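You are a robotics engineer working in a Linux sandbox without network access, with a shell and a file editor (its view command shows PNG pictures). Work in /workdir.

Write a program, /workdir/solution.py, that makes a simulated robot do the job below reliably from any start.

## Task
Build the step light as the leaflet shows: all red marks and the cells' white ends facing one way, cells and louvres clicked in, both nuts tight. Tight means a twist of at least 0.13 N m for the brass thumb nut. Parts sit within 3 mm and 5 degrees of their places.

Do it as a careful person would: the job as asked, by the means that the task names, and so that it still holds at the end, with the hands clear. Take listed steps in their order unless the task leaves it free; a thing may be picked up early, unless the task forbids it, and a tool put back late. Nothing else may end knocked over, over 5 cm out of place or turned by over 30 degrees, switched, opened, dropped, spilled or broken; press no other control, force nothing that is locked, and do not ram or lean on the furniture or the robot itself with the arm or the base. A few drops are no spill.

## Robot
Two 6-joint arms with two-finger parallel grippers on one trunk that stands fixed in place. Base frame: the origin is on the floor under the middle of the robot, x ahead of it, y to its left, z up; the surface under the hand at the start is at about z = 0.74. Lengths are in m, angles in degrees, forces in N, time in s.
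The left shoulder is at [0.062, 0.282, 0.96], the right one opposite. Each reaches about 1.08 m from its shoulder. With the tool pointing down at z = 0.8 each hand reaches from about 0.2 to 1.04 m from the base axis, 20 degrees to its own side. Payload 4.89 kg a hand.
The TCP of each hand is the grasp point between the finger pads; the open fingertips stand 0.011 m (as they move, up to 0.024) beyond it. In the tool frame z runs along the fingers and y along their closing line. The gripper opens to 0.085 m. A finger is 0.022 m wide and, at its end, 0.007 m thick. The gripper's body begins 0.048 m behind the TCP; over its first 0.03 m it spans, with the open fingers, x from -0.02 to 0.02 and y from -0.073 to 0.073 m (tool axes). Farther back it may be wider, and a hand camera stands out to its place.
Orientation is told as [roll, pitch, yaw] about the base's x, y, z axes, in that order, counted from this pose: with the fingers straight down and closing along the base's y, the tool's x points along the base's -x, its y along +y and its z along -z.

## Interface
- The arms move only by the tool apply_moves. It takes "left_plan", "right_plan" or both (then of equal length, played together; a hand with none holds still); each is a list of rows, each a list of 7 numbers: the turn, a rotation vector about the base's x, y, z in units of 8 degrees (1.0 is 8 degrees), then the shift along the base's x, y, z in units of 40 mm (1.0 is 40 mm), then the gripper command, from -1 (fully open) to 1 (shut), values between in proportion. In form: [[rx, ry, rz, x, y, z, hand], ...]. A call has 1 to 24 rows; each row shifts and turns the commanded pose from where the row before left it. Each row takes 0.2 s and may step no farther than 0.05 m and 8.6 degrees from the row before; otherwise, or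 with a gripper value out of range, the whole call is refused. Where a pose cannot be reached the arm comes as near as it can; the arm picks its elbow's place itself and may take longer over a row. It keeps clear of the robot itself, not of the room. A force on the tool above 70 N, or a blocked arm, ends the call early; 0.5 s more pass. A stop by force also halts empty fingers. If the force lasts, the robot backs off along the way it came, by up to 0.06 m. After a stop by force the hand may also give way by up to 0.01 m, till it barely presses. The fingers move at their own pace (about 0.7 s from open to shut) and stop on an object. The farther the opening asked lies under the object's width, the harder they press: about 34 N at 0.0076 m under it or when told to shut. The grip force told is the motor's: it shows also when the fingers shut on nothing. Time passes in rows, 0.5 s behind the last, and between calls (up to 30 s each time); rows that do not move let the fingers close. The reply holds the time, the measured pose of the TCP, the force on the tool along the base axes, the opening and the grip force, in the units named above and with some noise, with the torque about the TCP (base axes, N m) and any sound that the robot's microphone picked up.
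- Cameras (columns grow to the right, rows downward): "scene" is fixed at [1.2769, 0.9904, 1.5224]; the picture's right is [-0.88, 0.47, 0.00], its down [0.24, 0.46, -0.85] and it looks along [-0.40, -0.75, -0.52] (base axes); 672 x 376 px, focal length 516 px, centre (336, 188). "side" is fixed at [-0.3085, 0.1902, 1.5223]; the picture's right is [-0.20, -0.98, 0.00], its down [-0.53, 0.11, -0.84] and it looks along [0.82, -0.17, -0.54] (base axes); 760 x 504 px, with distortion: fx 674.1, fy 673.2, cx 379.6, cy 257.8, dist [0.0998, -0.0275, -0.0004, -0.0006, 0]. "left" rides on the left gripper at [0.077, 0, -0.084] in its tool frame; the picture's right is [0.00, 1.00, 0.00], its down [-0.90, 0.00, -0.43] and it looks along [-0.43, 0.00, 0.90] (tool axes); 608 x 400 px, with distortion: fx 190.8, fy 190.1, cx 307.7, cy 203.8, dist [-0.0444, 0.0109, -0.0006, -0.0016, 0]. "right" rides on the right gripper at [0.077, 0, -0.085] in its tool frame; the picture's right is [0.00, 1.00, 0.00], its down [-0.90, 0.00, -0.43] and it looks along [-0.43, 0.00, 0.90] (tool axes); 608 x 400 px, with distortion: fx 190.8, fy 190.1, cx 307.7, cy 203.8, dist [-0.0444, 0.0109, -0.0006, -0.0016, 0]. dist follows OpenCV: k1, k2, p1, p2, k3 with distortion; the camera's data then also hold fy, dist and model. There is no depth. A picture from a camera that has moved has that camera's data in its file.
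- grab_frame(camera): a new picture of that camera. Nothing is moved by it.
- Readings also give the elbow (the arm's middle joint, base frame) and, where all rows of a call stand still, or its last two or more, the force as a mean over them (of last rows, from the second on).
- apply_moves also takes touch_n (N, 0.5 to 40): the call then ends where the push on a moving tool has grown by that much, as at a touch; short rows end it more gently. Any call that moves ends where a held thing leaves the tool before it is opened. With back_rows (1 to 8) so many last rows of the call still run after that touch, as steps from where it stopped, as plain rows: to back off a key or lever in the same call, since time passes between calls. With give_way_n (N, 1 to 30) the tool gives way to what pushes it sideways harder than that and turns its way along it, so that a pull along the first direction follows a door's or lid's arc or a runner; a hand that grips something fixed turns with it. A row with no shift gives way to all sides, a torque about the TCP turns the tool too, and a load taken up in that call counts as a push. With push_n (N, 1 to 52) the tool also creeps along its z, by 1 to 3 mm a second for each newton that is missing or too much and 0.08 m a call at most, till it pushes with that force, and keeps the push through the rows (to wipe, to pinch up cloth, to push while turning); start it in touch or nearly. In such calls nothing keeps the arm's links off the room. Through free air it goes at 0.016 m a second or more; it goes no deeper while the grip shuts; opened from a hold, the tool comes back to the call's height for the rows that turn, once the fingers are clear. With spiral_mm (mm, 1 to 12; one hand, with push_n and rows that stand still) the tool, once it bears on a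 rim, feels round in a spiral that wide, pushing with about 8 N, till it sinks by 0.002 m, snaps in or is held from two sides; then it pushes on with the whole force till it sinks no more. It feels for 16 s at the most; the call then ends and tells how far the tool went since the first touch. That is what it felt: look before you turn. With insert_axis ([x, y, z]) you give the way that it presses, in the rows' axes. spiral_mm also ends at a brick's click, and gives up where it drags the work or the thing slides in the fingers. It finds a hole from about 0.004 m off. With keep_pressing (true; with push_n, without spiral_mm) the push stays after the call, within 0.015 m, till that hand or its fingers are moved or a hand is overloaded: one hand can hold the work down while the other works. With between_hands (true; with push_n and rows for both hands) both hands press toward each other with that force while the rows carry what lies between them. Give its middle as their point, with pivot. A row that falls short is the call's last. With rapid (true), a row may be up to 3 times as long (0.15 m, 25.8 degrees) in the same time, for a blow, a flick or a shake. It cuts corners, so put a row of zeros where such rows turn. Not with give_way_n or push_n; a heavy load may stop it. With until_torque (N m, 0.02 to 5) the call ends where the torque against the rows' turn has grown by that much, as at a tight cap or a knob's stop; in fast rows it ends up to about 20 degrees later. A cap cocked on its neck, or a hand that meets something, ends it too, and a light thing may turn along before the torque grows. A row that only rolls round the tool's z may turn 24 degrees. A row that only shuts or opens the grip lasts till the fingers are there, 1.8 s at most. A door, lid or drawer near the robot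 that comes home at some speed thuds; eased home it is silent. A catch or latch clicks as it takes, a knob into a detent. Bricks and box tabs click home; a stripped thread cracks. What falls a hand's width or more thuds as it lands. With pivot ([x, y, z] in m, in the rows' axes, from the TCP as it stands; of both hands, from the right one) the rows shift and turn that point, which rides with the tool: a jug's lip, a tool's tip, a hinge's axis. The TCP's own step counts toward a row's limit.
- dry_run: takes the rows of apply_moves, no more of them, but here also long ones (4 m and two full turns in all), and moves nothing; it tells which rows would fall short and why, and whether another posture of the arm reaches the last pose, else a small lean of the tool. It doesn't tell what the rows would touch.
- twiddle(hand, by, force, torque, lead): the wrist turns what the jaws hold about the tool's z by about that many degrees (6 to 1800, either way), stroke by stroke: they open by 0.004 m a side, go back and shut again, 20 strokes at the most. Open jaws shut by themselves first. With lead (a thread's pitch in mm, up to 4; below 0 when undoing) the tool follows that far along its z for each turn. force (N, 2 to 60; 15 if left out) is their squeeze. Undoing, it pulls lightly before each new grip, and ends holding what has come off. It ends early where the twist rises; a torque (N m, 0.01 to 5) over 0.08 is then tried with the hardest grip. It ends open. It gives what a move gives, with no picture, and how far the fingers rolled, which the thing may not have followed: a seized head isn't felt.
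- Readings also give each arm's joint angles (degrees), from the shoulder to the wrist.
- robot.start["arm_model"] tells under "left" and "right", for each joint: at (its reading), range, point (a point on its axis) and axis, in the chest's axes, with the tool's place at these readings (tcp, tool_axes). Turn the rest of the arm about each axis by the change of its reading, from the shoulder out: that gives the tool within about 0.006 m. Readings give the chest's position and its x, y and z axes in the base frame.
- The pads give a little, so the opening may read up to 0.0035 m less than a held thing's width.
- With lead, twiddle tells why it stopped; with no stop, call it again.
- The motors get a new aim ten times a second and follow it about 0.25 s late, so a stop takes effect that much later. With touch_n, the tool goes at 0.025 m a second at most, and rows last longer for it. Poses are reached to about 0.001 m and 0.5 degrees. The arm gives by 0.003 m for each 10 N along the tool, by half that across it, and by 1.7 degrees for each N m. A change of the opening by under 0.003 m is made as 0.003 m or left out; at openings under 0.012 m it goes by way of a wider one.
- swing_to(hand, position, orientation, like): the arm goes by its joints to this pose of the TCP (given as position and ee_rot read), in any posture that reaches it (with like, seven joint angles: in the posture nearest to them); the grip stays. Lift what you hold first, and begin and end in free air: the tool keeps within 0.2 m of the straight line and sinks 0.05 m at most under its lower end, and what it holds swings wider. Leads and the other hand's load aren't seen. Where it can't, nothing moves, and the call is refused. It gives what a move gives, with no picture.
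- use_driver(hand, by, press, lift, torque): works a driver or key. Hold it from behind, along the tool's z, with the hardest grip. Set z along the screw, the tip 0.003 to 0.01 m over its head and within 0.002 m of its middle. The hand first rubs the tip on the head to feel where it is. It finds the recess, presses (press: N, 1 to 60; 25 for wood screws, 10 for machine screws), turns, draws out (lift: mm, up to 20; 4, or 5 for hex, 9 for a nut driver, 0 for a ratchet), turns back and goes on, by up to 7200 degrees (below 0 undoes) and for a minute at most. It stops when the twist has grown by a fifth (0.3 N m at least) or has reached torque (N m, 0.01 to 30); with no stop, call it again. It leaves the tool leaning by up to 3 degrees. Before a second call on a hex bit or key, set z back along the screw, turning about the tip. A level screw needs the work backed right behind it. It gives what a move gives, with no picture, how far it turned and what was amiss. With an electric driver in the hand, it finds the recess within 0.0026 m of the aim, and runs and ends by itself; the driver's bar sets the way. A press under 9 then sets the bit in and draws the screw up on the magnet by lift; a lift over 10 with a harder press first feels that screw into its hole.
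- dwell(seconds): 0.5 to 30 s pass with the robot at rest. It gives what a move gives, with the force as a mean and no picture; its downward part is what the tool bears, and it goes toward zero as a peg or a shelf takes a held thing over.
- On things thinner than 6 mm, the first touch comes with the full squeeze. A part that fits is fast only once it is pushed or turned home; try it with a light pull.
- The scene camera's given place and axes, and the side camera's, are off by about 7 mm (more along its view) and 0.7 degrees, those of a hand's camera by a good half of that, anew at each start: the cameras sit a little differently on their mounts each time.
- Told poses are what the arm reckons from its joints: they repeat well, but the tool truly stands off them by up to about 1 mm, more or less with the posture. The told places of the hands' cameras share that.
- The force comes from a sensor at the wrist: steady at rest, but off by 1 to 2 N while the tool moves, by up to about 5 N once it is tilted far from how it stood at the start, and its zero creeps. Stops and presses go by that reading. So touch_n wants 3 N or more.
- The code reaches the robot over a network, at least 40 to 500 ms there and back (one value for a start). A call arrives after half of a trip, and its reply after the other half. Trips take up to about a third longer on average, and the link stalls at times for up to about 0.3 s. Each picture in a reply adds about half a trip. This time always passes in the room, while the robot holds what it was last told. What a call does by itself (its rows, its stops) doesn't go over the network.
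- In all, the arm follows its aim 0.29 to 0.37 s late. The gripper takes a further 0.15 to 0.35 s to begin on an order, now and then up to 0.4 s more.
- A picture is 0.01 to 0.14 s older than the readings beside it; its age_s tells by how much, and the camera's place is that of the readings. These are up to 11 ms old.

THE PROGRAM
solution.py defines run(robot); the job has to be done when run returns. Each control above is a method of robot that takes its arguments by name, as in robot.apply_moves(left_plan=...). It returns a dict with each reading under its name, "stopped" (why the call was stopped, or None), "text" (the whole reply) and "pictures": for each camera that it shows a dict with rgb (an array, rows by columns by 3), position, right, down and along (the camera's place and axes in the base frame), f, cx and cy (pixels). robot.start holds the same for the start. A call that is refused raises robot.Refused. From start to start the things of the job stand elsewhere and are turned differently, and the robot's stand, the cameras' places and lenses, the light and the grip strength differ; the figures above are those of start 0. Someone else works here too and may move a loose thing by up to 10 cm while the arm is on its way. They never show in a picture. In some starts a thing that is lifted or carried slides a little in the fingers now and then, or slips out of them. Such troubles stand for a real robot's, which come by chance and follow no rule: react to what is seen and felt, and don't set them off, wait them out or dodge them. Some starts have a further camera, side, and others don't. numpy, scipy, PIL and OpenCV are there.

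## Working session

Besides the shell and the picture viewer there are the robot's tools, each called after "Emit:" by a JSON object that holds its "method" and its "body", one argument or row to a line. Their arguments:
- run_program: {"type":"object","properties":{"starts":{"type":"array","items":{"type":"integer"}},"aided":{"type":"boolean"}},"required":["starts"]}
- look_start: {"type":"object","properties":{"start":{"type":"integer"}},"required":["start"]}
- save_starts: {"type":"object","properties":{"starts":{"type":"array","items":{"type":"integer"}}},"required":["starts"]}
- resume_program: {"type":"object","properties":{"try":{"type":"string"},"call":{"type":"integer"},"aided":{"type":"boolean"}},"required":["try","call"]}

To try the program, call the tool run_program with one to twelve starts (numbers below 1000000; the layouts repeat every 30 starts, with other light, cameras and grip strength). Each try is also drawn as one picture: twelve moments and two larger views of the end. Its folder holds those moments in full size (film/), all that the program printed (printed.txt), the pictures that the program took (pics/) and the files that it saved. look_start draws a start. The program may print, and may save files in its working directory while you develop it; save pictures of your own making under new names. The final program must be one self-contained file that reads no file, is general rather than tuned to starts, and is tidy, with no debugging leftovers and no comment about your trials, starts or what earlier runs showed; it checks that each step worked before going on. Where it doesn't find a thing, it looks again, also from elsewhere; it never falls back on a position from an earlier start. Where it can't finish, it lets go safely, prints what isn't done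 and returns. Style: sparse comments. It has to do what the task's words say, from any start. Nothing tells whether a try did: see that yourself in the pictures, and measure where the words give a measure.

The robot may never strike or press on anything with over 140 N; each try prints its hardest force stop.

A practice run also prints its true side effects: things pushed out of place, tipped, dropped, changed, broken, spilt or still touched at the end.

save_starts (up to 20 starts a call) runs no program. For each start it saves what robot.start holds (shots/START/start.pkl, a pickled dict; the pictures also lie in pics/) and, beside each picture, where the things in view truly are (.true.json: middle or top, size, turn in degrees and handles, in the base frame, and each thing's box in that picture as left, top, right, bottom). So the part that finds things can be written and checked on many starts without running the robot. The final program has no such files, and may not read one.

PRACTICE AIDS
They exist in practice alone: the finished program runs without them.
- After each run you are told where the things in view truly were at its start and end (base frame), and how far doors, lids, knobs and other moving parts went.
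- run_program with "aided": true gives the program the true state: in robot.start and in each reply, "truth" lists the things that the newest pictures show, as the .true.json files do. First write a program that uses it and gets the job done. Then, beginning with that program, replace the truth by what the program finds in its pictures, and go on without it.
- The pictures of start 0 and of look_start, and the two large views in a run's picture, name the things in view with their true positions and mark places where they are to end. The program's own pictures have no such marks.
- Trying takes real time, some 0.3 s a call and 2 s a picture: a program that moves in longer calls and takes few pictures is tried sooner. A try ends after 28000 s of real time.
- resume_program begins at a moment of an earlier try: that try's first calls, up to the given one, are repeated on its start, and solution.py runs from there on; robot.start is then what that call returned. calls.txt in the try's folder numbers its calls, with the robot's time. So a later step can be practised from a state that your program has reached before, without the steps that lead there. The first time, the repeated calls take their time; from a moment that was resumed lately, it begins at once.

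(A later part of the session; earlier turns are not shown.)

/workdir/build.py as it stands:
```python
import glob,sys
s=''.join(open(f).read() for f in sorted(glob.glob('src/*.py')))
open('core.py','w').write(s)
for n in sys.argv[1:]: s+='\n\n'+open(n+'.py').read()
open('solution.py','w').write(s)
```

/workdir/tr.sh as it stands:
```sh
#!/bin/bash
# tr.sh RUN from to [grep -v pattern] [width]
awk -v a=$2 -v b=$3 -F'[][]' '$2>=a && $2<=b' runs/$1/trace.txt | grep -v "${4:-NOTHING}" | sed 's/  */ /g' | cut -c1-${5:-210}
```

Emit:
{"method": "run_program", "body": {
  "starts": [1,8,12,16]
}}

```text
start 1: the program ran to its end; ended at 405 s after 218 calls; force stops 0; side effects: none; picture: runs/032_start1/film.png
truly, at the start (base frame, m): step light housing middle [0.742, 0.17, 0.769], turned 79.0 degrees; green lamp board middle [0.888, 0.455, 0.751], turned -172.0 degrees; white reflector middle [0.898, 0.384, 0.755], turned -172.0 degrees; blue lens middle [0.907, 0.312, 0.753], turned -172.0 degrees; step light cover middle [0.85, 0.032, 0.757], turned -155.0 degrees; green cell middle [0.546, 0.025, 0.753], turned -142.0 degrees; green cell middle [0.572, -0.008, 0.753], turned -142.0 degrees; green cell middle [0.598, -0.041, 0.753], turned -142.0 degrees; brass thumb nut middle [0.57, 0.1, 0.746], turned 21.0 degrees; brass thumb nut middle [0.443, -0.06, 0.746], turned -137.0 degrees; black louvre middle [0.645, -0.061, 0.745], turned -44.0 degrees; black louvre middle [0.573, -0.177, 0.745], turned 70.0 degrees; black louvre middle [0.469, -0.093, 0.745], turned 128.0 degrees; black louvre middle [0.838, -0.124, 0.745], turned -35.0 degrees; cell rest middle [0.572, -0.007, 0.746], turned -142.0 degrees; parts rest middle [0.898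, 0.384, 0.745], turned -172.0 degrees
truly, at the end (base frame, m): step light housing middle [0.742, 0.17, 0.769], turned 79.0 degrees; green lamp board middle [0.888, 0.455, 0.751], turned -172.0 degrees; white reflector middle [0.898, 0.384, 0.755], turned -172.0 degrees; blue lens middle [0.907, 0.312, 0.753], turned -172.0 degrees; step light cover middle [0.741, 0.17, 0.775], turned 79.0 degrees; green cell middle [0.731, 0.114, 0.755], turned 79.0 degrees; green cell middle [0.742, 0.17, 0.755], turned 79.0 degrees; green cell middle [0.598, -0.041, 0.753], turned -142.0 degrees; brass thumb nut middle [0.57, 0.1, 0.746], turned 21.0 degrees; brass thumb nut middle [0.443, -0.06, 0.746], turned -137.0 degrees; black louvre middle [0.738, 0.152, 0.793], turned 79.0 degrees; black louvre middle [0.745, 0.188, 0.793], turned 79.0 degrees; black louvre middle [0.731, 0.117, 0.793], turned 78.0 degrees; black louvre middle [0.838, -0.124, 0.745], turned -35.0 degrees
pop after 2 -> clicked
pop after 4 -> clicked
pop after 6 -> clicked
The step light is built.

start 8: the program ran to its end; ended at 438 s after 227 calls; force stops 0; side effects: none; picture: runs/032_start8/film.png
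truly, at the start (base frame, m): step light housing middle [0.67, 0.101, 0.769], turned -175.0 degrees; green lamp board middle [0.863, 0.358, 0.751], turned -136.0 degrees; white reflector middle [0.913, 0.306, 0.755], turned -136.0 degrees; blue lens middle [0.963, 0.254, 0.753], turned -136.0 degrees; step light cover middle [0.863, -0.029, 0.757], turned -157.0 degrees; green cell middle [0.627, -0.072, 0.753], turned -139.0 degrees; green cell middle [0.655, -0.104, 0.753], turned -139.0 degrees; green cell middle [0.682, -0.135, 0.753], turned -139.0 degrees; brass thumb nut middle [0.624, -0.355, 0.746], turned -32.0 degrees; brass thumb nut middle [0.526, -0.223, 0.746], turned -49.0 degrees; black louvre middle [0.5, 0.072, 0.745], turned -138.0 degrees; black louvre middle [0.654, -0.233, 0.745], turned -97.0 degrees; black louvre middle [0.79, -0.191, 0.745], turned -131.0 degrees; black louvre middle [0.421, -0.074, 0.745], turned -59.0 degrees; parts rest middle [0.913, 0.306, 0.745], turned -136.0 degrees; cell rest middle [0.654, -0.103, 0.746], turned -139.0 degrees
truly, at the end (base frame, m): step light housing middle [0.67, 0.102, 0.769], turned -175.0 degrees; green lamp board middle [0.863, 0.358, 0.751], turned -136.0 degrees; white reflector middle [0.913, 0.306, 0.755], turned -136.0 degrees; blue lens middle [0.963, 0.254, 0.753], turned -136.0 degrees; step light cover middle [0.671, 0.102, 0.775], turned -175.0 degrees; green cell middle [0.727, 0.107, 0.755], turned -175.0 degrees; green cell middle [0.67, 0.102, 0.755], turned -175.0 degrees; green cell middle [0.682, -0.135, 0.753], turned -138.0 degrees; brass thumb nut middle [0.624, -0.355, 0.746], turned -32.0 degrees; brass thumb nut middle [0.526, -0.223, 0.746], turned -49.0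 degrees; black louvre middle [0.725, 0.107, 0.793], turned -175.0 degrees; black louvre middle [0.653, 0.101, 0.793], turned -175.0 degrees; black louvre middle [0.689, 0.104, 0.793], turned -175.0 degrees; black louvre middle [0.421, -0.074, 0.745], turned -59.0 degrees
pop after 2 -> clicked
pop after 4 -> clicked
pop after 6 -> clicked
The step light is built.

start 12: the program ran to its end; ended at 415 s after 200 calls; force stops 0; side effects: none; picture: runs/032_start12/film.png
truly, at the start (base frame, m): step light housing middle [0.684, -0.07, 0.769], turned 133.0 degrees; green lamp board middle [0.911, -0.265, 0.751], turned -160.0 degrees; white reflector middle [0.936, -0.332, 0.755], turned -160.0 degrees; blue lens middle [0.961, -0.4, 0.753], turned -160.0 degrees; step light cover middle [0.68, -0.295, 0.757], turned -180.0 degrees; green cell middle [0.481, -0.251, 0.753], turned 179.0 degrees; green cell middle [0.48, -0.293, 0.753], turned 179.0 degrees; green cell middle [0.479, -0.335, 0.753], turned 179.0 degrees; brass thumb nut middle [0.744, -0.204, 0.746], turned 169.0 degrees; brass thumb nut middle [0.642, -0.384, 0.746], turned 118.0 degrees; black louvre middle [0.404, -0.036, 0.745], turned 114.0 degrees; black louvre middle [0.367, -0.396, 0.745], turned 48.0 degrees; black louvre middle [0.388, -0.19, 0.745], turned 10.0 degrees; black louvre middle [0.518, -0.016, 0.745], turned -161.0 degrees; step light leaflet middle [0.604, -0.563, 0.873], turned 174.0 degrees; cell rest middle [0.48, -0.292, 0.746], turned 179.0 degrees
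truly, at the end (base frame, m): step light housing middle [0.684, -0.071, 0.769], turned 133.0 degrees; green lamp board middle [0.911, -0.265, 0.751], turned -160.0 degrees; white reflector middle [0.936, -0.332, 0.755], turned -160.0 degrees; blue lens middle [0.961, -0.4, 0.753], turned -160.0 degrees; step light cover middle [0.684, -0.072, 0.775], turned 133.0 degrees; green cell middle [0.481, -0.251, 0.753], turned 179.0 degrees; green cell middle [0.723, -0.113, 0.755], turned 133.0 degrees; green cell middle [0.684, -0.071, 0.755], turned 133.0 degrees; brass thumb nut middle [0.744, -0.204, 0.746], turned 169.0 degrees; brass thumb nut middle [0.642, -0.384, 0.746], turned 118.0 degrees; black louvre middle [0.671, -0.059, 0.793], turned 133.0 degrees; black louvre middle [0.367, -0.396, 0.745], turned 48.0 degrees; black louvre middle [0.721, -0.111, 0.793], turned 133.0 degrees; black louvre middle [0.696, -0.085, 0.793], turned 134.0 degrees; step light leaflet middle [0.604, -0.563, 0.873], turned 174.0 degrees; cell rest middle [0.48, -0.292, 0.746], turned 179.0 degrees
pop after 2 -> clicked
pop after 4 -> clicked
pop after 6 -> clicked
The step light is built.

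start 16: the program ran to its end; ended at 454 s after 241 calls; force stops 0; side effects: none; picture: runs/032_start16/film.png
truly, at the start (base frame, m): step light housing middle [0.714, 0.152, 0.769], turned -51.0 degrees; green lamp board middle [0.875, 0.292, 0.751], turned -106.0 degrees; white reflector middle [0.944, 0.272, 0.755], turned -106.0 degrees; blue lens middle [1.013, 0.251, 0.753], turned -106.0 degrees; step light cover middle [0.839, -0.001, 0.757], turned 49.0 degrees; green cell middle [0.599, -0.004, 0.753], turned -131.0 degrees; green cell middle [0.631, -0.031, 0.753], turned -131.0 degrees; green cell middle [0.663, -0.059, 0.753], turned -131.0 degrees; brass thumb nut middle [0.696, 0.018, 0.746], turned -7.0 degrees; brass thumb nut middle [0.624, -0.179, 0.746], turned 115.0 degrees; black louvre middle [0.928, -0.039, 0.745], turned -2.0 degrees; black louvre middle [0.744, -0.123, 0.745], turned -151.0 degrees; black louvre middle [0.627, -0.317, 0.745], turned -177.0 degrees; black louvre middle [0.683, -0.227, 0.745], turned 77.0 degrees; cell rest middle [0.63, -0.031, 0.746], turned -131.0 degrees
truly, at the end (base frame, m): step light housing middle [0.714, 0.152, 0.769], turned -51.0 degrees; green lamp board middle [0.875, 0.292, 0.751], turned -106.0 degrees; white reflector middle [0.944, 0.272, 0.755], turned -106.0 degrees; blue lens middle [1.013, 0.251, 0.753], turned -106.0 degrees; step light cover middle [0.715, 0.153, 0.775], turned -51.0 degrees; green cell middle [0.678, 0.196, 0.755], turned -51.0 degrees; green cell middle [0.714, 0.152, 0.755], turned -51.0 degrees; green cell middle [0.664, -0.06, 0.753], turned -131.0 degrees; brass thumb nut middle [0.696, 0.018, 0.746], turned -7.0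 degrees; brass thumb nut middle [0.624, -0.179, 0.746], turned 115.0 degrees; black louvre middle [0.928, -0.039, 0.745], turned -2.0 degrees; black louvre middle [0.703, 0.167, 0.793], turned -51.0 degrees; black louvre middle [0.68, 0.195, 0.793], turned -50.0 degrees; black louvre middle [0.726, 0.139, 0.793], turned -51.0 degrees
pop after 2 -> clicked
pop after 6 -> clicked
The step light is built.
```

```bash
cd /workdir && for s in 1 16; do grep -A9 "PRESS_HOME True" runs/032_start$s/trace.txt | grep "touch_n\|PRESS\|after" | sed 's/  */ /g' | cut -c1-220; done; grep -h "frame.*heard" runs/032*/trace.txt; grep -h "touch_n': 30" runs/032*/trace.txt | grep -o "F \[[^]]*\].*" | cut -c1-150; python3 build.py devlog xnut
```

```text
[87] PRESS_HOME True
[90] apply l 24 {'touch_n': 30} t=179.2 [741.2 169.6 785.4] [-0.5, -0.1, 78.9] F [-0.1, 1.8, 12.4] M [0.05, -0.01, 0.01] w 0.0 23.1 heard: snap
[91] apply l 2 {'touch_n': 30} t=180.3 [741.6 169.5 785.3] [-0.5, 0.0, 78.9] F [-1.8, 2.7, 18.8] M [0.01, 0.08, 0.02] w 0.0 22.8 
[93] after False
[147] PRESS_HOME True
[149] apply l 11 {'touch_n': 30} t=281.7 [730.4 116.7 822. ] [0.0, 0.0, -101.5] F [-0.3, 0.5, 2.3] M [-0.01, 0.0, 0.0] w 36.0 0.1 heard: snap | stopped in row 11 (left hand): 
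[151] after False
[208] PRESS_HOME True
[211] apply l 11 {'touch_n': 30} t=390.9 [744.3 186.7 821.5] [0.0, 0.3, 78.7] F [-2.7, -2.2, 20.5] M [0.01, 0.28, 0.03] w 36.4 2.9 
[215] apply l 11 {'touch_n': 30} t=397.8 [737.1 152.4 821.7] [0.2, 0.0, 78.7] F [-3.6, 0.9, 22.1] M [0.05, 0.23, 0.01] w 37.2 4.8 heard: snap
[84] PRESS_HOME True
[87] apply r 24 {'touch_n': 30} t=165.9 [714.7 152.3 785.5] [-0.3, 0.2, -50.8] F [-2.1, -1.9, 10.8] M [-0.02, 0.06, 0.02] w 0.0 31.6 heard: snap
[88] apply r 2 {'touch_n': 30} t=167.1 [714.7 152.3 785.3] [0.0, 0.2, -50.8] F [-2.2, -1.4, 16.5] M [0.04, 0.06, 0.0] w 0.0 31.9 
[90] after False
[140] PRESS_HOME True
[143] apply r 11 {'touch_n': 30} t=267.6 [681.4 194. 821.9] [0.1, 0.1, -50.8] F [-2.5, -2.4, 19.7] M [-0.15, 0.18, 0.01] w 36.0 3.3 heard: snap
[145] PRESS_HOME False
[145] after False
[231] PRESS_HOME True
[233] apply r 11 {'touch_n': 30} t=437.5 [727. 138.5 822.1] [0.1, 0.0, -50.7] F [0.4, -0.1, 0.3] M [0.03, 0.06, 0.01] w 36.0 0.2 stopped in row 11 (right hand): 
[237] apply r 11 {'touch_n': 30} t=444.4 [704.8 166.4 821.7] [0.0, -0.4, -50.7] F [-2.2, -3.8, 17.6] M [-0.07, 0.19, 0.03] w 36.8 3.1 heard: snap
[239] after False
F [-0.1, 1.8, 12.4] M [0.05, -0.01, 0.01] w 0.0 23.1 heard: snap
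F [-1.8, 2.7, 18.8] M [0.01, 0.08, 0.02] w 0.0 22.8 
F [-0.3, 0.5, 2.3] M [-0.01, 0.0, 0.0] w 36.0 0.1 heard: snap | stopped in row 11 (left hand): 
F [-2.7, -2.2, 20.5] M [0.01, 0.28, 0.03] w 36.4 2.9 
F [-3.6, 0.9, 22.1] M [0.05, 0.23, 0.01] w 37.2 4.8 heard: snap
F [-2.2, -0.5, 10.6] M [-0.11, 0.05, -0.01] w 0.0 31.8 heard: snap
F [-2.1, -1.3, 18.2] M [-0.07, 0.08, 0.01] w 0.0 31.8 
F [-5.6, 1.2, 20.0] M [-0.02, 0.08, 0.0] w 36.9 3.4 heard: snap
F [-5.8, -3.0, 21.2] M [-0.07, 0.16, 0.0] w 36.9 5.9 
F [-3.1, 0.7, 20.8] M [-0.12, 0.13, 0.0] w 36.9 2.9 heard: snap
F [-2.1, -1.9, 10.8] M [-0.02, 0.06, 0.02] w 0.0 31.6 heard: snap
F [-2.2, -1.4, 16.5] M [0.04, 0.06, 0.0] w 0.0 31.9 
F [-2.5, -2.4, 19.7] M [-0.15, 0.18, 0.01] w 36.0 3.3 heard: snap
F [0.4, -0.1, 0.3] M [0.03, 0.06, 0.01] w 36.0 0.2 stopped in row 11 (right hand): 
F [-2.2, -3.8, 17.6] M [-0.07, 0.19, 0.03] w 36.8 3.1 heard: snap
F [-4.4, -3.1, 16.3] M [0.02, 0.1, -0.01] w 0.0 20.6 heard: snap
F [-4.0, -1.8, 18.0] M [0.08, 0.09, 0.0] w 0.0 20.4 
F [-2.9, -0.9, 19.2] M [-0.03, 0.26, -0.01] w 36.4 2.4 heard: snap
F [-3.3, -1.0, 22.6] M [-0.05, 0.18, 0.0] w 27.2 3.2 
F [-4.5, -3.2, 19.8] M [-0.09, 0.14, -0.01] w 36.4 3.6 heard: snap
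```

Emit:
{"method": "run_program", "body": {
  "starts": [17,12,24,3,10,16]
}}

```text
start 17: the program ran to its end; ended at 1108 s after 247 calls; force stops 0; side effects: none; picture: runs/033_start17/film.png
truly, at the start (base frame, m): step light housing middle [0.648, 0.128, 0.769], turned -86.0 degrees; green lamp board middle [0.855, 0.341, 0.751], turned -156.0 degrees; white reflector middle [0.884, 0.275, 0.755], turned -156.0 degrees; blue lens middle [0.913, 0.209, 0.753], turned -156.0 degrees; step light cover middle [0.861, -0.018, 0.757], turned -66.0 degrees; green cell middle [0.639, -0.123, 0.753], turned -134.0 degrees; green cell middle [0.67, -0.152, 0.753], turned -134.0 degrees; green cell middle [0.7, -0.181, 0.753], turned -134.0 degrees; brass thumb nut middle [0.675, -0.319, 0.746], turned 48.0 degrees; brass thumb nut middle [0.468, -0.164, 0.746], turned -107.0 degrees; black louvre middle [0.586, -0.02, 0.745], turned -38.0 degrees; black louvre middle [0.723, -0.051, 0.745], turned 66.0 degrees; black louvre middle [0.548, -0.123, 0.745], turned -155.0 degrees; black louvre middle [0.529, 0.0, 0.745], turned 158.0 degrees; cell rest middle [0.669, -0.151, 0.746], turned -134.0 degrees; parts rest middle [0.884, 0.275, 0.745], turned -156.0 degrees
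truly, at the end (base frame, m): step light housing middle [0.649, 0.128, 0.769], turned -87.0 degrees; green lamp board middle [0.855, 0.341, 0.751], turned -156.0 degrees; white reflector middle [0.884, 0.275, 0.755], turned -156.0 degrees; blue lens middle [0.913, 0.209, 0.753], turned -156.0 degrees; step light cover middle [0.649, 0.128, 0.775], turned -87.0 degrees; green cell middle [0.639, -0.123, 0.753], turned -134.0 degrees; green cell middle [0.67, -0.152, 0.753], turned -134.0 degrees; green cell middle [0.7, -0.181, 0.753], turned -134.0 degrees; brass thumb nut middle [0.643, 0.229, 0.794], turned 121.0 degrees; brass thumb nut middle [0.654, 0.027, 0.794], turned 127.0 degrees; black louvre middle [0.586, -0.02, 0.745], turned -38.0 degrees; black louvre middle [0.723, -0.051, 0.745], turned 66.0 degrees; black louvre middle [0.548, -0.123, 0.745], turned -155.0 degrees; black louvre middle [0.529, 0.0, 0.745], turned 158.0 degrees
turned nut over
The step light is built.

start 12: the program ran to its end; ended at 1152 s after 289 calls; force stops 0; side effects: none; picture: runs/033_start12/film.png
truly, at the start (base frame, m): step light housing middle [0.684, -0.07, 0.769], turned 133.0 degrees; green lamp board middle [0.911, -0.265, 0.751], turned -160.0 degrees; white reflector middle [0.936, -0.332, 0.755], turned -160.0 degrees; blue lens middle [0.961, -0.4, 0.753], turned -160.0 degrees; step light cover middle [0.68, -0.295, 0.757], turned -180.0 degrees; green cell middle [0.481, -0.251, 0.753], turned 179.0 degrees; green cell middle [0.48, -0.293, 0.753], turned 179.0 degrees; green cell middle [0.479, -0.335, 0.753], turned 179.0 degrees; brass thumb nut middle [0.744, -0.204, 0.746], turned 169.0 degrees; brass thumb nut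 middle [0.642, -0.384, 0.746], turned 118.0 degrees; black louvre middle [0.404, -0.036, 0.745], turned 114.0 degrees; black louvre middle [0.367, -0.396, 0.745], turned 48.0 degrees; black louvre middle [0.388, -0.19, 0.745], turned 10.0 degrees; black louvre middle [0.518, -0.016, 0.745], turned -161.0 degrees; step light leaflet middle [0.604, -0.563, 0.873], turned 174.0 degrees; cell rest middle [0.48, -0.292, 0.746], turned 179.0 degrees
truly, at the end (base frame, m): step light housing middle [0.683, -0.07, 0.769], turned 133.0 degrees; green lamp board middle [0.911, -0.265, 0.751], turned -160.0 degrees; white reflector middle [0.936, -0.332, 0.755], turned -160.0 degrees; blue lens middle [0.961, -0.4, 0.753], turned -160.0 degrees; step light cover middle [0.683, -0.07, 0.775], turned 133.0 degrees; green cell middle [0.481, -0.251, 0.753], turned 179.0 degrees; green cell middle [0.48, -0.293, 0.753], turned 179.0 degrees; green cell middle [0.479, -0.335, 0.753], turned 179.0 degrees; brass thumb nut middle [0.752, -0.144, 0.794], turned -69.0 degrees; brass thumb nut middle [0.614, 0.004, 0.794], turned -108.0 degrees; black louvre middle [0.404, -0.036, 0.745], turned 114.0 degrees; black louvre middle [0.367, -0.396, 0.745], turned 48.0 degrees; black louvre middle [0.388, -0.19, 0.745], turned 10.0 degrees; black louvre middle [0.518, -0.016, 0.745], turned -161.0 degrees; step light leaflet middle [0.604, -0.563, 0.873], turned 174.0 degrees; cell rest middle [0.48, -0.292, 0.746], turned 179.0 degrees
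turned nut over
The step light is built.

start 24: the program ran to its end; ended at 1021 s after 356 calls; force stops 0; side effects: none; picture: runs/033_start24/film.png
truly, at the start (base frame, m): step light housing middle [0.534, 0.121, 0.769], turned 39.0 degrees; green lamp board middle [0.863, 0.32, 0.751], turned -110.0 degrees; white reflector middle [0.93, 0.295, 0.755], turned -110.0 degrees; blue lens middle [0.998, 0.27, 0.753], turned -110.0 degrees; step light cover middle [0.828, -0.001, 0.757], turned -144.0 degrees; green cell middle [0.624, -0.091, 0.753], turned -152.0 degrees; green cell middle [0.644, -0.128, 0.753], turned -152.0 degrees; green cell middle [0.664, -0.166, 0.753], turned -152.0 degrees; brass thumb nut middle [0.876, -0.1, 0.746], turned 122.0 degrees; brass thumb nut middle [0.487, -0.048, 0.746], turned 102.0 degrees; black louvre middle [0.678, -0.273, 0.745], turned -175.0 degrees; black louvre middle [1.005, 0.047, 0.745], turned -76.0 degrees; black louvre middle [0.789, -0.186, 0.745], turned -91.0 degrees; black louvre middle [0.698, 0.076, 0.745], turned -51.0 degrees; cell rest middle [0.644, -0.128, 0.746], turned -152.0 degrees; parts rest middle [0.93, 0.295, 0.745], turned -110.0 degrees
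truly, at the end (base frame, m): step light housing middle [0.533, 0.121, 0.769], turned 38.0 degrees; green lamp board middle [0.863, 0.32, 0.751], turned -110.0 degrees; white reflector middle [0.93, 0.295, 0.755], turned -110.0 degrees; blue lens middle [0.998, 0.27, 0.753], turned -110.0 degrees; step light cover middle [0.489, 0.098, 0.773], turned 39.0 degrees; green cell middle [0.624, -0.091, 0.753], turned -152.0 degrees; green cell middle [0.644, -0.128, 0.753], turned -152.0 degrees; green cell middle [0.664, -0.166, 0.753], turned -152.0 degrees; brass thumb nut middle [0.385, 0.029, 0.746], turned 27.0 degrees; brass thumb nut middle [0.487, -0.048, 0.746], turned 102.0 degrees; black louvre middle [0.678, -0.273, 0.745], turned -175.0 degrees; black louvre middle [1.005, 0.047, 0.745], turned -76.0 degrees; black louvre middle [0.789, -0.186, 0.745], turned -91.0 degrees; black louvre middle [0.698, 0.076, 0.745], turned -51.0 degrees
turned nut over
the nut is no longer under the hand
Stopped: giving up
Not done: nut, nut

start 3: the program ran to its end; ended at 1212 s after 265 calls; force stops 0; side effects: none; picture: runs/033_start3/film.png
truly, at the start (base frame, m): step light housing middle [0.686, 0.151, 0.769], turned -43.0 degrees; green lamp board middle [0.906, 0.312, 0.751], turned -130.0 degrees; white reflector middle [0.962, 0.266, 0.755], turned -130.0 degrees; blue lens middle [1.017, 0.22, 0.753], turned -130.0 degrees; step light cover middle [0.807, -0.005, 0.757], turned -123.0 degrees; green cell middle [0.594, 0.053, 0.753], turned -111.0 degrees; green cell middle [0.633, 0.038, 0.753], turned -111.0 degrees; green cell middle [0.672, 0.023, 0.753], turned -111.0 degrees; brass thumb nut middle [0.512, 0.089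, 0.746], turned 84.0 degrees; brass thumb nut middle [0.584, -0.122, 0.746], turned -89.0 degrees; black louvre middle [0.853, 0.158, 0.745], turned -134.0 degrees; black louvre middle [0.554, -0.224, 0.745], turned 177.0 degrees; black louvre middle [0.913, -0.055, 0.745], turned 8.0 degrees; black louvre middle [0.715, -0.268, 0.745], turned -53.0 degrees; cell rest middle [0.632, 0.038, 0.746], turned -111.0 degrees; step light leaflet middle [0.999, -0.207, 0.873], turned -137.0 degrees
truly, at the end (base frame, m): step light housing middle [0.684, 0.153, 0.769], turned -43.0 degrees; green lamp board middle [0.906, 0.312, 0.751], turned -130.0 degrees; white reflector middle [0.962, 0.266, 0.755], turned -130.0 degrees; blue lens middle [1.017, 0.22, 0.753], turned -130.0 degrees; step light cover middle [0.684, 0.154, 0.775], turned -43.0 degrees; green cell middle [0.594, 0.053, 0.753], turned -111.0 degrees; green cell middle [0.633, 0.038, 0.753], turned -111.0 degrees; green cell middle [0.672, 0.023, 0.753], turned -111.0 degrees; brass thumb nut middle [0.758, 0.084, 0.794], turned 43.0 degrees; brass thumb nut middle [0.611, 0.222, 0.794], turned -6.0 degrees; black louvre middle [0.853, 0.158, 0.745], turned -134.0 degrees; black louvre middle [0.554, -0.224, 0.745], turned 177.0 degrees; black louvre middle [0.913, -0.055, 0.745], turned 8.0 degrees; black louvre middle [0.715, -0.268, 0.745], turned -53.0 degrees
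turned nut over
The step light is built.

start 10: the program ran to its end; ended at 1190 s after 277 calls; force stops 0; side effects: none; picture: runs/033_start10/film.png
truly, at the start (base frame, m): step light housing middle [0.761, 0.251, 0.769], turned -147.0 degrees; green lamp board middle [0.916, 0.109, 0.751], turned -101.0 degrees; white reflector middle [0.986, 0.095, 0.755], turned -101.0 degrees; blue lens middle [1.057, 0.081, 0.753], turned -101.0 degrees; step light cover middle [0.709, 0.051, 0.757], turned 139.0 degrees; green cell middle [0.66, -0.035, 0.753], turned -159.0 degrees; green cell middle [0.675, -0.074, 0.753], turned -159.0 degrees; green cell middle [0.69, -0.114, 0.753], turned -159.0 degrees; brass thumb nut middle [0.435, -0.159, 0.746], turned 164.0 degrees; brass thumb nut middle [0.839, -0.147, 0.746], turned -166.0 degrees; black louvre middle [0.834, -0.064, 0.745], turned 44.0 degrees; black louvre middle [0.575, -0.274, 0.745], turned 64.0 degrees; black louvre middle [0.639, -0.235, 0.745], turned 144.0 degrees; black louvre middle [0.463, 0.052, 0.745], turned -2.0 degrees; cell rest middle [0.675, -0.073, 0.746], turned -159.0 degrees; step light leaflet middle [0.934, -0.279, 0.873], turned -135.0 degrees
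truly, at the end (base frame, m): step light housing middle [0.762, 0.252, 0.769], turned -147.0 degrees; green lamp board middle [0.916, 0.109, 0.751], turned -101.0 degrees; white reflector middle [0.986, 0.095, 0.755], turned -101.0 degrees; blue lens middle [1.057, 0.081, 0.753], turned -101.0 degrees; step light cover middle [0.761, 0.252, 0.775], turned -148.0 degrees; green cell middle [0.66, -0.035, 0.753], turned -159.0 degrees; green cell middle [0.675, -0.074, 0.753], turned -159.0 degrees; green cell middle [0.69, -0.114, 0.753], turned -159.0 degrees; brass thumb nut middle [0.676, 0.198, 0.794], turned 39.0 degrees; brass thumb nut middle [0.847, 0.306, 0.794], turned 8.0 degrees; black louvre middle [0.834, -0.064, 0.745], turned 44.0 degrees; black louvre middle [0.575, -0.274, 0.745], turned 64.0 degrees; black louvre middle [0.639, -0.235, 0.745], turned 144.0 degrees; black louvre middle [0.463, 0.052, 0.745], turned -2.0 degrees
turned nut over
The step light is built.

start 16: the program ran to its end; ended at 1098 s after 257 calls; force stops 0; side effects: none; picture: runs/033_start16/film.png
truly, at the start (base frame, m): step light housing middle [0.714, 0.152, 0.769], turned -51.0 degrees; green lamp board middle [0.875, 0.292, 0.751], turned -106.0 degrees; white reflector middle [0.944, 0.272, 0.755], turned -106.0 degrees; blue lens middle [1.013, 0.251, 0.753], turned -106.0 degrees; step light cover middle [0.839, -0.001, 0.757], turned 49.0 degrees; green cell middle [0.599, -0.004, 0.753], turned -131.0 degrees; green cell middle [0.631, -0.031, 0.753], turned -131.0 degrees; green cell middle [0.663, -0.059, 0.753], turned -131.0 degrees; brass thumb nut middle [0.696, 0.018, 0.746], turned -7.0 degrees; brass thumb nut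 middle [0.624, -0.179, 0.746], turned 115.0 degrees; black louvre middle [0.928, -0.039, 0.745], turned -2.0 degrees; black louvre middle [0.744, -0.123, 0.745], turned -151.0 degrees; black louvre middle [0.627, -0.317, 0.745], turned -177.0 degrees; black louvre middle [0.683, -0.227, 0.745], turned 77.0 degrees; cell rest middle [0.63, -0.031, 0.746], turned -131.0 degrees
truly, at the end (base frame, m): step light housing middle [0.714, 0.152, 0.769], turned -51.0 degrees; green lamp board middle [0.875, 0.292, 0.751], turned -106.0 degrees; white reflector middle [0.944, 0.272, 0.755], turned -106.0 degrees; blue lens middle [1.013, 0.251, 0.753], turned -106.0 degrees; step light cover middle [0.713, 0.152, 0.775], turned -51.0 degrees; green cell middle [0.599, -0.004, 0.753], turned -131.0 degrees; green cell middle [0.631, -0.031, 0.753], turned -131.0 degrees; green cell middle [0.663, -0.059, 0.753], turned -131.0 degrees; brass thumb nut middle [0.65, 0.23, 0.794], turned 164.0 degrees; brass thumb nut middle [0.777, 0.073, 0.794], turned 71.0 degrees; black louvre middle [0.928, -0.039, 0.745], turned -2.0 degrees; black louvre middle [0.744, -0.123, 0.745], turned -151.0 degrees; black louvre middle [0.627, -0.317, 0.745], turned -177.0 degrees; black louvre middle [0.683, -0.227, 0.745], turned 77.0 degrees
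turned nut over
The step light is built.
```

```bash
cd /workdir; grep -c leant runs/033*/trace.txt; grep -v "apply\|frame\|  fit \|trimmed\|askew \|shows\|doubt" runs/033_start24/trace.txt | sed 's/  */ /g' | cut -c1-190 | sed -n 12,110p
```

```text
runs/033_start10/trace.txt:0
runs/033_start12/trace.txt:0
runs/033_start16/trace.txt:0
runs/033_start17/trace.txt:0
runs/033_start24/trace.txt:0
runs/033_start3/trace.txt:0
[41] discover -> cover[ 828.58 -0.31 740. -143.63 0. 0. ]
[41] DISCOVER cell 3 
[41] discover -> cell[ 624.88 -91.55 746. -153.02 0. 0. ] cell[ 644.56 -128.84 746. -152.95 0. 0. ] cell[ 664.46 -165.63 746. -152.61 0. 0. ]
[41] DISCOVER board 1 
[41] discover -> board[862.41 323.5 750. 69.45 0. 0. ]
[41] DISCOVER reflector 1 
[41] discover -> reflector[931.31 296.76 750. 69.52 0. 0. ]
[41] DISCOVER lens 1 
[41] discover -> lens[996.04 271.03 750. 69.51 0. 0. ]
[41] DISCOVER louvre 4 
[41] discover -> louvre[698.18 75.21 740. -49.56 0. 0. ] louvre[ 789.16 -186.32 740. -91.86 0. 0. ] louvre[1004.99 47.06 740. -74.3 0. 0. ] louvre[ 677.61 -272.76 740. -175.54 0. 0. ]
[41] DISCOVER nut 2 
[41] discover -> nut[876.77 -99.73 740. 0. 0. 0. ] nut[486.74 -46.85 740. 0. 0. 0. ]
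[41] FILL cover@0 
[41] PICK cover[ 828.58 -0.31 740. -143.63 0. 0. ] right cost 4.1 hold [ 0. 0. 33.32 0. 0. 0. ] 
[53] LOWER right [533.66 121.04 791.55 38.95 0.14 -0.18] cover@0 {'searching': False}
[59] lower -> True [ 0.28 0.12 0.75 -0.1 -0.07 0.05]
[63] seated True
[63] play [0.6 0.03 0.04]
[63] RELAY nut*9[876.77 -99.73 740. 0. 0. 0. ] 
[63] PICK nut*9[876.77 -99.73 740. 0. 0. 0. ] right cost 0.1 hold [ 0. 0. 25.45 0. 0. 0. ] 
[70] SET_DOWN right [ 800. -125. 740. 15. 0. 0.] 
[76] relay -> True
[76] PICK nut*9[ 800.36 -125.33 740. 15. 0. 0. ] right cost 29.5 hold [ -9.52 0. 27.85 0. 0. -25. ] 
[83] TIP right 
[83] SET_DOWN right [ 801.28 -120.01 750.96 -104.99 82.11 -21.98] 
[89] FIND_AGAIN nut*9[ 799.74 -125.78 740. -104.99 0. -0. ] 
[93] CHECK_NEIGHBOURS nut*1[ 799.47 -126.86 740. -105.77 0. -0. ] 
[93] found nut*1[ 799.47 -126.86 740. -105.77 0. -0. ]
[93] PICK nut*1[ 799.47 -126.86 740. -105.77 0. -0. ] right cost 4.3 hold [-4. 0. 26.95 0. 0. 0. ] 
[102] TIP right 
[102] SET_DOWN right [ 801.75 -117.36 745.2 -105.53 57.81 -16.06] 
[108] FIND_AGAIN nut*1[ 799.2 -126.54 740. -105.53 -0. 0. ] 
[112] CHECK_NEIGHBOURS nut[ 799.22 -129.38 740. -100.66 -0. -0. ] 
[112] found nut[ 799.22 -129.38 740. -100.66 -0. -0. ]
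[112] PICK nut[ 799.22 -129.38 740. -100.66 -0. -0. ] right cost 0.2 hold [ 0. 0. 26.45 0. 0. 0. ] 
[121] TURNED nut
[121] PUT_BACK right 
[121] SET_DOWN right [ 800. -125. 740. -10.66 0. 0. ] 
[127] FILL nut@-101 
[127] PICK nut[ 800.59 -124.26 740. -10.7 0. 0. ] right cost 0.2 hold [ 0. 0. 26.45 0. 0. 0. ] 
[138] LOWER right [458.67 61.61 814.42 38.48 0.12 -0.15] nut@-101 {'searching': False}
[144] lower -> False [ 0.41 -0.06 9.98 -0.1 0.19 0.22]
[149] LOWER right [459.31 61.83 814.42 38.51 0.12 -0.15] nut@-101 {'searching': True}
[157] lower -> True [-5.08 0.54 -0.11 -0.7 0.38 1.09]
[157] TIGHTEN right [459.31 61.83 814.42 38.51 0.12 -0.15] 
[158] twidd r 0 {'hand': 'right', 'by': 720, 'force': 15, 'torque': 0.18, 'lead': 1.0} t=358.2 [454. 59.5 816. ] [-0.3, 0.1, 69.5] F [-0.84, -0.14, 0.69] M [0.14, 0.05, 0.0] w 5.5 39.3 finge
[160] twidd r 0 {'hand': 'right', 'by': 720, 'force': 15, 'torque': 0.18, 'lead': 1.0} t=421.4 [454.1 58.3 817.2] [0.0, -0.6, -114.0] F [-0.19, 0.2, -0.06] M [-0.04, -0.02, -0.01] w 12.8 0.0
[162] twidd r 0 {'hand': 'right', 'by': 720, 'force': 15, 'torque': 0.18, 'lead': 1.0} t=491.2 [454.2 58.6 816.4] [-0.3, -0.1, -66.5] F [-0.6, -0.1, -0.58] M [0.03, -0.1, 0.0] w 12.8 0.1 fin
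[164] twidd r 0 {'hand': 'right', 'by': 720, 'force': 15, 'torque': 0.18, 'lead': 1.0} t=584.6 [454.6 57.3 816.1] [-0.1, -1.0, -73.0] F [-0.09, -0.3, 0.12] M [0.08, -0.02, -0.01] w 12.8 0.1 
[166] twidd r 0 {'hand': 'right', 'by': 720, 'force': 15, 'torque': 0.18, 'lead': 1.0} t=654.7 [454.3 57.2 816.2] [-0.1, 0.0, -87.6] F [-0.09, -0.36, -0.58] M [0.04, -0.02, -0.01] w 12.8 0.0
[168] twidd r 0 {'hand': 'right', 'by': 720, 'force': 15, 'torque': 0.18, 'lead': 1.0} t=734.9 [453.2 58. 816.3] [0.0, -0.4, -68.5] F [-0.32, -0.53, -0.19] M [0.11, -0.07, 0.0] w 12.8 0.0 fi
[170] tighten -> False
[170] TROUBLE in fill the nut does not tighten and may be upside down
[170] PRINT the nut does not tighten and may be upside down; trying again
[170] FILL nut@-101 
[170] RELAY nut*9[455.34 59.3 788.02 38.51 -0.01 0. ] 
[170] PICK nut*9[455.34 59.3 788.02 38.51 -0.01 0. ] right cost 0.0 hold [ 0. 0. 25.45 0. 0. 0. ] 
[179] TROUBLE in pick the fingers did not get the nut
[179] TROUBLE in relay the fingers did not get the nut
[179] TROUBLE in fill the fingers did not get the nut
[179] PRINT the fingers did not get the nut; trying again
[180] FILL nut@-101 
[180] FIND_AGAIN nut*9[454.76 59.81 782.25 38.51 6.08 -9.28] 
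[185] CHECK_NEIGHBOURS nut[454.26 58.45 781.29 38.05 -8.19 -5.99] 
[185] found nut[454.26 58.45 781.29 38.05 -8.19 -5.99]
[185] RELAY nut[454.26 58.45 781.29 38.05 -8.19 -5.99] 
[185] PICK nut[454.26 58.45 781.29 38.05 -8.19 -5.99] left cost 18.7 hold [ 8.11 0. 27.99 0. 0. 10. ] 
[194] SET_DOWN left [400. 25. 740. 38.05 0. 0. ] 
[199] relay -> True
[199] PICK nut[399.97 25.23 740. 38.33 0. 0. ] left cost 0.1 hold [ 0. 0. 26.45 0. 0. 0. ] 
[204] TROUBLE in pick the nut is no longer under the hand
[204] TROUBLE in fill the nut is no longer under the hand
[204] PRINT the nut is no longer under the hand; trying again
[205] FILL nut@-101 
[205] FIND_AGAIN nut[389.02 29.21 740. -36.67 0. -0. ] 
[209] CHECK_NEIGHBOURS nut*1[383.76 29.96 740. 32.61 0. -0. ] 
[209] found nut*1[383.76 29.96 740. 32.61 0. -0. ]
[209] PICK nut*1[383.76 29.96 740. 32.61 0. -0. ] left cost 23.3 hold [ -8.33 0. 29.27 0. 0. -20. ] 
[218] TIP left 
[218] SET_DOWN left [375.63 24.74 745.2 34.65 -34.11 49.36] 
[223] FIND_AGAIN nut*1[383.47 30.16 740. 34.65 -0. 0. ] 
[227] CHECK_NEIGHBOURS nut[384.68 29.32 740. 30.8 -0. -0. ] 
[227] found nut[384.68 29.32 740. 30.8 -0. -0. ]
[227] PICK nut[384.68 29.32 740. 30.8 -0. -0. ] left cost 0.1 hold [ 0. 0. 26.45 0. 0. 0. ] 
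[234] TROUBLE in pick the nut is no longer under the hand
[234] TROUBLE in fill the nut is no longer under the hand
[234] PRINT the nut is no longer under the hand; trying again
[235] FILL nut@-101 
[235] FIND_AGAIN nut[384.98 29.18 740. -29.2 -0. -0. ] 
[239] CHECK_NEIGHBOURS nut[384.62 29.55 740. -29.51 -0. -0. ] 
[239] found nut[384.62 29.55 740. -29.51 -0. -0. ]
[239] PICK nut[384.62 29.55 740. -29.51 -0. -0. ] left cost 0.1 hold [ 0. 0. 26.45 0. 0. 0. ] 
[246] TROUBLE in pick the nut is no longer under the hand
[246] TROUBLE in fill the nut is no longer under the hand
[246] PRINT the nut is no longer under the hand; trying again
[247] FILL nut@-101 
[247] FIND_AGAIN nut[385.02 29.11 740. -29.51 0. -0. ] 
[251] CHECK_NEIGHBOURS nut[384.53 29.46 740. -31.97 -0. -0. ] 
```

```bash
cd /workdir && ./tr.sh 033_start24 127 160 'frame' 250; ./tr.sh 033_start24 227 246 'frame\|apply' 200
```

```text
[127] apply r 7 t=273.0 [ 800.7 -124.5 835.3] [0.0, -0.5, -10.7] F [-0.69, -0.18, -0.72] M [0.07, -0.09, -0.01] w 31.7 0.0 
[127] FILL nut@-101 
[127] PICK nut[ 800.59 -124.26 740. -10.7 0. 0. ] right cost 0.2 hold [ 0. 0. 26.45 0. 0. 0. ] 
[128] apply r 8 t=275.3 [ 800.7 -124.6 840.9] [0.2, -0.2, 19.1] F [-0.6, -0.49, -0.62] M [0.06, -0.09, -0.01] w 37.6 0.1 
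[129] fit 46 nut [37] [ 800.93 -124.27 740. 15. 0. -0. ] d [-0.48 0.43 0. 0. -0. -0. ] sup 0.95 n 74 err [0.13 0.11 4. ]
[130] apply r 3 t=276.9 [ 800.8 -124.6 834.8] [-0.1, 0.2, 19.1] F [-0.42, -0.09, 0.2] M [0.05, -0.04, -0.01] w 37.6 0.1 
[131] apply r 12 {'touch_n': 6} t=280.0 [ 800.9 -124.5 783.7] [-0.1, 0.2, 19.6] F [-0.7, 0.1, 0.1] M [-0.02, -0.1, 0.0] w 37.6 0.1 
[132] fit 47 nut [38] [ 800.66 -124.3 740. 19.3 0. -0. ] d [-0.27 0.06 0. -0. -0. -0. ] sup 0.96 n 74 err [0.09 0.08 4. ]
[132] fit 48 nut [37, 38] [ 800.76 -124.27 740. 19.29 0. -0. ] d [ 0.1 -0.01 -0. 0. -0. -0. ] sup 0.95 n 148 err [0.08 0.06 4. ]
[133] apply r 7 {'touch_n': 6} t=282.4 [ 800.4 -124.1 766.5] [0.2, -0.2, 19.1] F [-0.5, -0.2, -0.2] M [0.05, -0.06, 0.01] w 37.6 0.0 
[134] apply r 2 t=284.2 [ 800.4 -124.2 766.4] [0.2, -0.2, 19.1] F [-0.6, -0.35, -0.2] M [0.06, -0.06, 0.0] w 22.0 32.6 
[135] apply r 16 t=288.1 [572.4 75.8 839.1] [0.3, -0.4, 38.4] F [-0.63, -0.29, -0.57] M [0.13, -0.04, -0.02] w 22.0 32.8 
[137] apply r 7 t=290.4 [498. 169.4 837.8] [-0.2, -0.5, 38.4] F [-0.6, -0.29, -0.58] M [0.13, -0.09, 0.0] w 22.0 32.7 
[138] fit 49 nut [39] [572.8 76.24 812.7 38.35 0.35 0.03] d [ 0.18 -0.03 -0. 0. -0. 0. ] sup 0.98 n 42 err [0.1 0.11 0.4 ]
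[138] fit 50 nut [40] [498.52 169.62 811.4 38.36 0.08 -0.4 ] d [ 0.06 -0.06 -0. 0. -0. 0. ] sup 0.90 n 42 err [0.1 0.11 0.4 ]
[138] fit 51 cover [39, 40] [538.51 125.04 758. 38.52 -0. 0. ] d [ 3.34 0.13 0. -0. 0. -0.01] sup 0.73 n 250 err [0.15 0.05 0.05]
[138] doubt 0.17
[138] LOWER right [458.67 61.61 814.42 38.48 0.12 -0.15] nut@-101 {'searching': False}
[139] apply r 7 t=293.1 [459.1 61.4 838.7] [-0.3, -0.1, 38.3] F [-0.44, -0.42, -0.72] M [0.01, -0.04, 0.01] w 22.0 33.0 
[140] apply r 7 t=295.2 [458.5 62. 838.5] [0.5, 0.0, 38.8] F [0.12, -0.15, -0.41] M [0.03, 0.01, 0.01] w 22.0 33.5 
[141] apply r 7 t=297.4 [458.5 61.4 838.9] [-0.1, 0.0, 38.2] F [-0.39, -0.07, -0.65] M [0.04, -0.03, 0.01] w 22.0 32.8 
[142] apply r 7 t=299.5 [458.7 61.6 838.7] [-0.1, 0.0, 38.7] F [-0.53, -0.27, -0.46] M [0.04, -0.06, 0.01] w 22.0 32.6 
[142] trimmed [ -0.02 0.07 -24.28 0.1 -0.19 -0.22]
[143] apply r 4 {'touch_n': 8} t=301.0 [458.9 61.6 827. ] [-0.1, 0.0, 38.7] F [-0.4, 0.1, -0.5] M [0.01, -0.06, 0.01] w 22.0 33.0 
[144] apply r 11 {'touch_n': 8} t=303.0 [459. 61.8 824.4] [-0.1, 0.0, 38.7] F [-0.2, 0.4, 0.5] M [0.0, -0.07, 0.01] w 22.0 32.8 stopped in row 7 (right hand): 
[144] lower -> False [ 0.41 -0.06 9.98 -0.1 0.19 0.22]
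[145] apply r 2 t=304.1 [458.9 61.8 824.4] [-0.1, 0.0, 38.7] F [-0.4, 0.27, 0.1] M [-0.02, -0.1, 0.01] w 22.0 32.9 
[146] apply r 8 t=306.5 [499.9 171.3 838.3] [-0.1, -0.2, 38.2] F [-0.17, -0.18, -0.49] M [0.07, -0.05, -0.01] w 22.0 32.5 
[148] apply r 7 t=308.8 [575.5 77.9 838. ] [0.0, -0.2, 38.7] F [-0.25, -0.21, -0.5] M [0.02, -0.04, -0.01] w 22.0 33.1 
[149] fit 52 nut [41] [500.25 171.43 811.89 38.24 -0.09 -0.05] d [-0.01 -0. -0. 0. 0. 0. ] sup 0.90 n 42 err [0.1 0.11 0.4 ]
[149] fit 53 nut [42] [575.86 78.1 811.59 38.71 0. -0.04] d [ 0.02 0.01 -0. 0. -0. 0. ] sup 0.90 n 42 err [0.1 0.11 0.4 ]
[149] fit 54 cover [41, 42] [539.13 125.32 758. 38.55 -0.01 0. ] d [ 0.66 -0.16 0. -0. 0. 0.03] sup 0.72 n 250 err [0.16 0.05 0.04]
[149] doubt 0.19
[149] LOWER right [459.31 61.83 814.42 38.51 0.12 -0.15] nut@-101 {'searching': True}
[150] apply r 7 t=311.2 [459.8 62.1 838.9] [0.0, -0.2, 38.7] F [-0.24, 0.02, -0.35] M [0.02, 0.0, 0.0] w 22.0 32.7 
[151] apply r 7 t=313.3 [458.9 62.2 838.5] [0.0, -0.2, 38.7] F [-0.15, -0.52, -0.41] M [0.06, -0.01, 0.0] w 22.0 32.6 
[152] apply r 7 t=315.5 [459.7 61.1 838.5] [0.4, -0.2, 38.7] F [-0.15, -0.12, -0.75] M [0.03, -0.07, 0.0] w 22.0 32.5 
[153] apply r 7 t=317.6 [459.1 62.5 839.2] [-0.3, -0.4, 38.7] F [-0.27, 0.1, -0.43] M [-0.01, -0.02, 0.0] w 22.0 32.5 
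[153] trimmed [ -0.42 -0.52 -24.78 0.3 0.21 -0.18]
[154] apply r 4 {'touch_n': 8} t=319.1 [459. 62.1 827.1] [-0.3, -0.4, 38.7] F [-0.5, 0.1, 0.0] M [0.0, -0.07, 0.01] w 22.0 33.1 
[155] apply r 11 {'touch_n': 8} t=321.1 [459.2 62.1 823.9] [-0.3, -0.4, 38.7] F [0.0, 0.2, 0.1] M [0.01, -0.02, 0.0] w 22.0 32.9 stopped in row 7 (right hand): 
[156] apply r 2 {'push_n': 8, 'spiral_mm': 2.0} t=335.7 [455. 59. 814.2] [-0.7, 0.2, 39.6] F [-0.15, -0.15, 6.92] M [0.14, -0.11, 0.01] w 21.6 40.8 the right tool went since the first touch: [-0.004, -0.003, -0.0098] | stopped in row 2 (right hand): 
[157] apply r 2 t=336.8 [455. 59.1 814.3] [-0.7, 0.2, 39.6] F [-0.73, -0.79, 0.06] M [0.14, -0.14, 0.0] w 21.6 40.3 
[157] lower -> True [-5.08 0.54 -0.11 -0.7 0.38 1.09]
[157] TIGHTEN right [459.31 61.83 814.42 38.51 0.12 -0.15] 
[158] twidd r 0 {'hand': 'right', 'by': 720, 'force': 15, 'torque': 0.18, 'lead': 1.0} t=358.2 [454. 59.5 816. ] [-0.3, 0.1, 69.5] F [-0.84, -0.14, 0.69] M [0.14, 0.05, 0.0] w 5.5 39.3 fingers rolled: 150.0 | strokes: 2 | stopped: the grip shut on no
[159] apply r 8 t=361.2 [454.9 58.8 819.8] [0.0, -0.3, 38.3] F [-0.56, 0.14, -0.1] M [-0.03, -0.08, 0.0] w 5.5 0.1 
[160] twidd r 0 {'hand': 'right', 'by': 720, 'force': 15, 'torque': 0.18, 'lead': 1.0} t=421.4 [454.1 58.3 817.2] [0.0, -0.6, -114.0] F [-0.19, 0.2, -0.06] M [-0.04, -0.02, -0.01] w 12.8 0.0 fingers rolled: 691.0 | strokes: 6
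[227] askew [58, 59] 0.89 [385.3 27.56 746.17 -3.95 -1.51 -0.45]
[227] askew [58, 59] 0.90 [381.36 29.54 743.28 82.8 0.66 -0.09]
[227] CHECK_NEIGHBOURS nut[384.68 29.32 740. 30.8 -0. -0. ] 
[227] found nut[384.68 29.32 740. 30.8 -0. -0. ]
[227] PICK nut[384.68 29.32 740. 30.8 -0. -0. ] left cost 0.1 hold [ 0. 0. 26.45 0. 0. 0. ] 
[231] fit 95 nut [60, 61] [384.83 29.05 741.5 -35.64 -4.64 -2.82] d [ 3.44 0.53 -9.83 -1.61 -4.25 -0.01] sup 0.80 n 148 err [0.21 0.18 4. ]
[231] fit 96 nut [60, 61] [384.98 29.18 740. -35.64 -0. -0. ] d [ 0.04 0.2 0. 0. -0. -0. ] sup 0.79 n 148 err [0.1 0.09 4. ]
[231] fit 97 nut [60, 61] [385.24 29.07 740.82 -29.21 -3.45 -4.13] d [ 0.61 0.06 0.82 -0.99 -5.29 -0.01] sup 0.80 n 148 err [0.21 0.18 4. ]
[231] fit 98 nut [60, 61] [384.99 29.19 740. -29.21 -0. -0. ] d [-0.27 -0.02 0. 0. -0. -0. ] sup 0.78 n 148 err [0.1 0.08 4. ]
[234] fit 99 nut [62] [384.77 29.14 740. -29.2 -0. -0. ] d [-0.16 -0.14 -0. -0. -0. 0. ] sup 0.83 n 74 err [0.12 0.09 4. ]
[234] TROUBLE in pick the nut is no longer under the hand
[234] TROUBLE in fill the nut is no longer under the hand
[234] PRINT the nut is no longer under the hand; trying again
[235] FILL nut@-101 
[235] FIND_AGAIN nut[384.98 29.18 740. -29.2 -0. -0. ] 
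[239] askew [63, 64] 0.90 [385.22 28.13 745.17 0.51 -1.06 -0.02]
[239] askew [63, 64] 0.87 [384.45 30.82 745.79 -15.16 -0.01 -0.03]
[239] CHECK_NEIGHBOURS nut[384.62 29.55 740. -29.51 -0. -0. ] 
[239] found nut[384.62 29.55 740. -29.51 -0. -0. ]
[239] PICK nut[384.62 29.55 740. -29.51 -0. -0. ] left cost 0.1 hold [ 0. 0. 26.45 0. 0. 0. ] 
[243] fit 109 nut [65, 66] [385.33 29.33 740.6 -35.48 -0.66 -3.95] d [ 2.64 0.42 -9.2 1.98 -2.73 0. ] sup 0.81 n 148 err [0.21 0.17 4. ]
[243] fit 110 nut [65, 66] [385.02 29.11 740. -35.48 0. -0. ] d [-0.13 -0.37 -0. 0. -0. 0. ] sup 0.83 n 148 err [0.09 0.09 4. ]
[243] fit 111 nut [65, 66] [385.49 29.27 740.11 -29.52 0.09 -3.87] d [ 0.9 0.18 0.11 1.98 -3.33 -0.01] sup 0.79 n 148 err [0.22 0.17 4. ]
[243] fit 112 nut [65, 66] [385.02 29.11 740. -29.52 0. -0. ] d [-0.33 -0.37 -0. 0. -0. 0. ] sup 0.83 n 148 err [0.09 0.09 4. ]
[246] fit 113 nut [67] [384.87 29.34 740. -29.51 -0. -0. ] d [-0.24 0.13 -0. -0. -0. 0. ] sup 0.87 n 74 err [0.11 0.09 4. ]
[246] TROUBLE in pick the nut is no longer under the hand
[246] TROUBLE in fill the nut is no longer under the hand
[246] PRINT the nut is no longer under the hand; trying again
```

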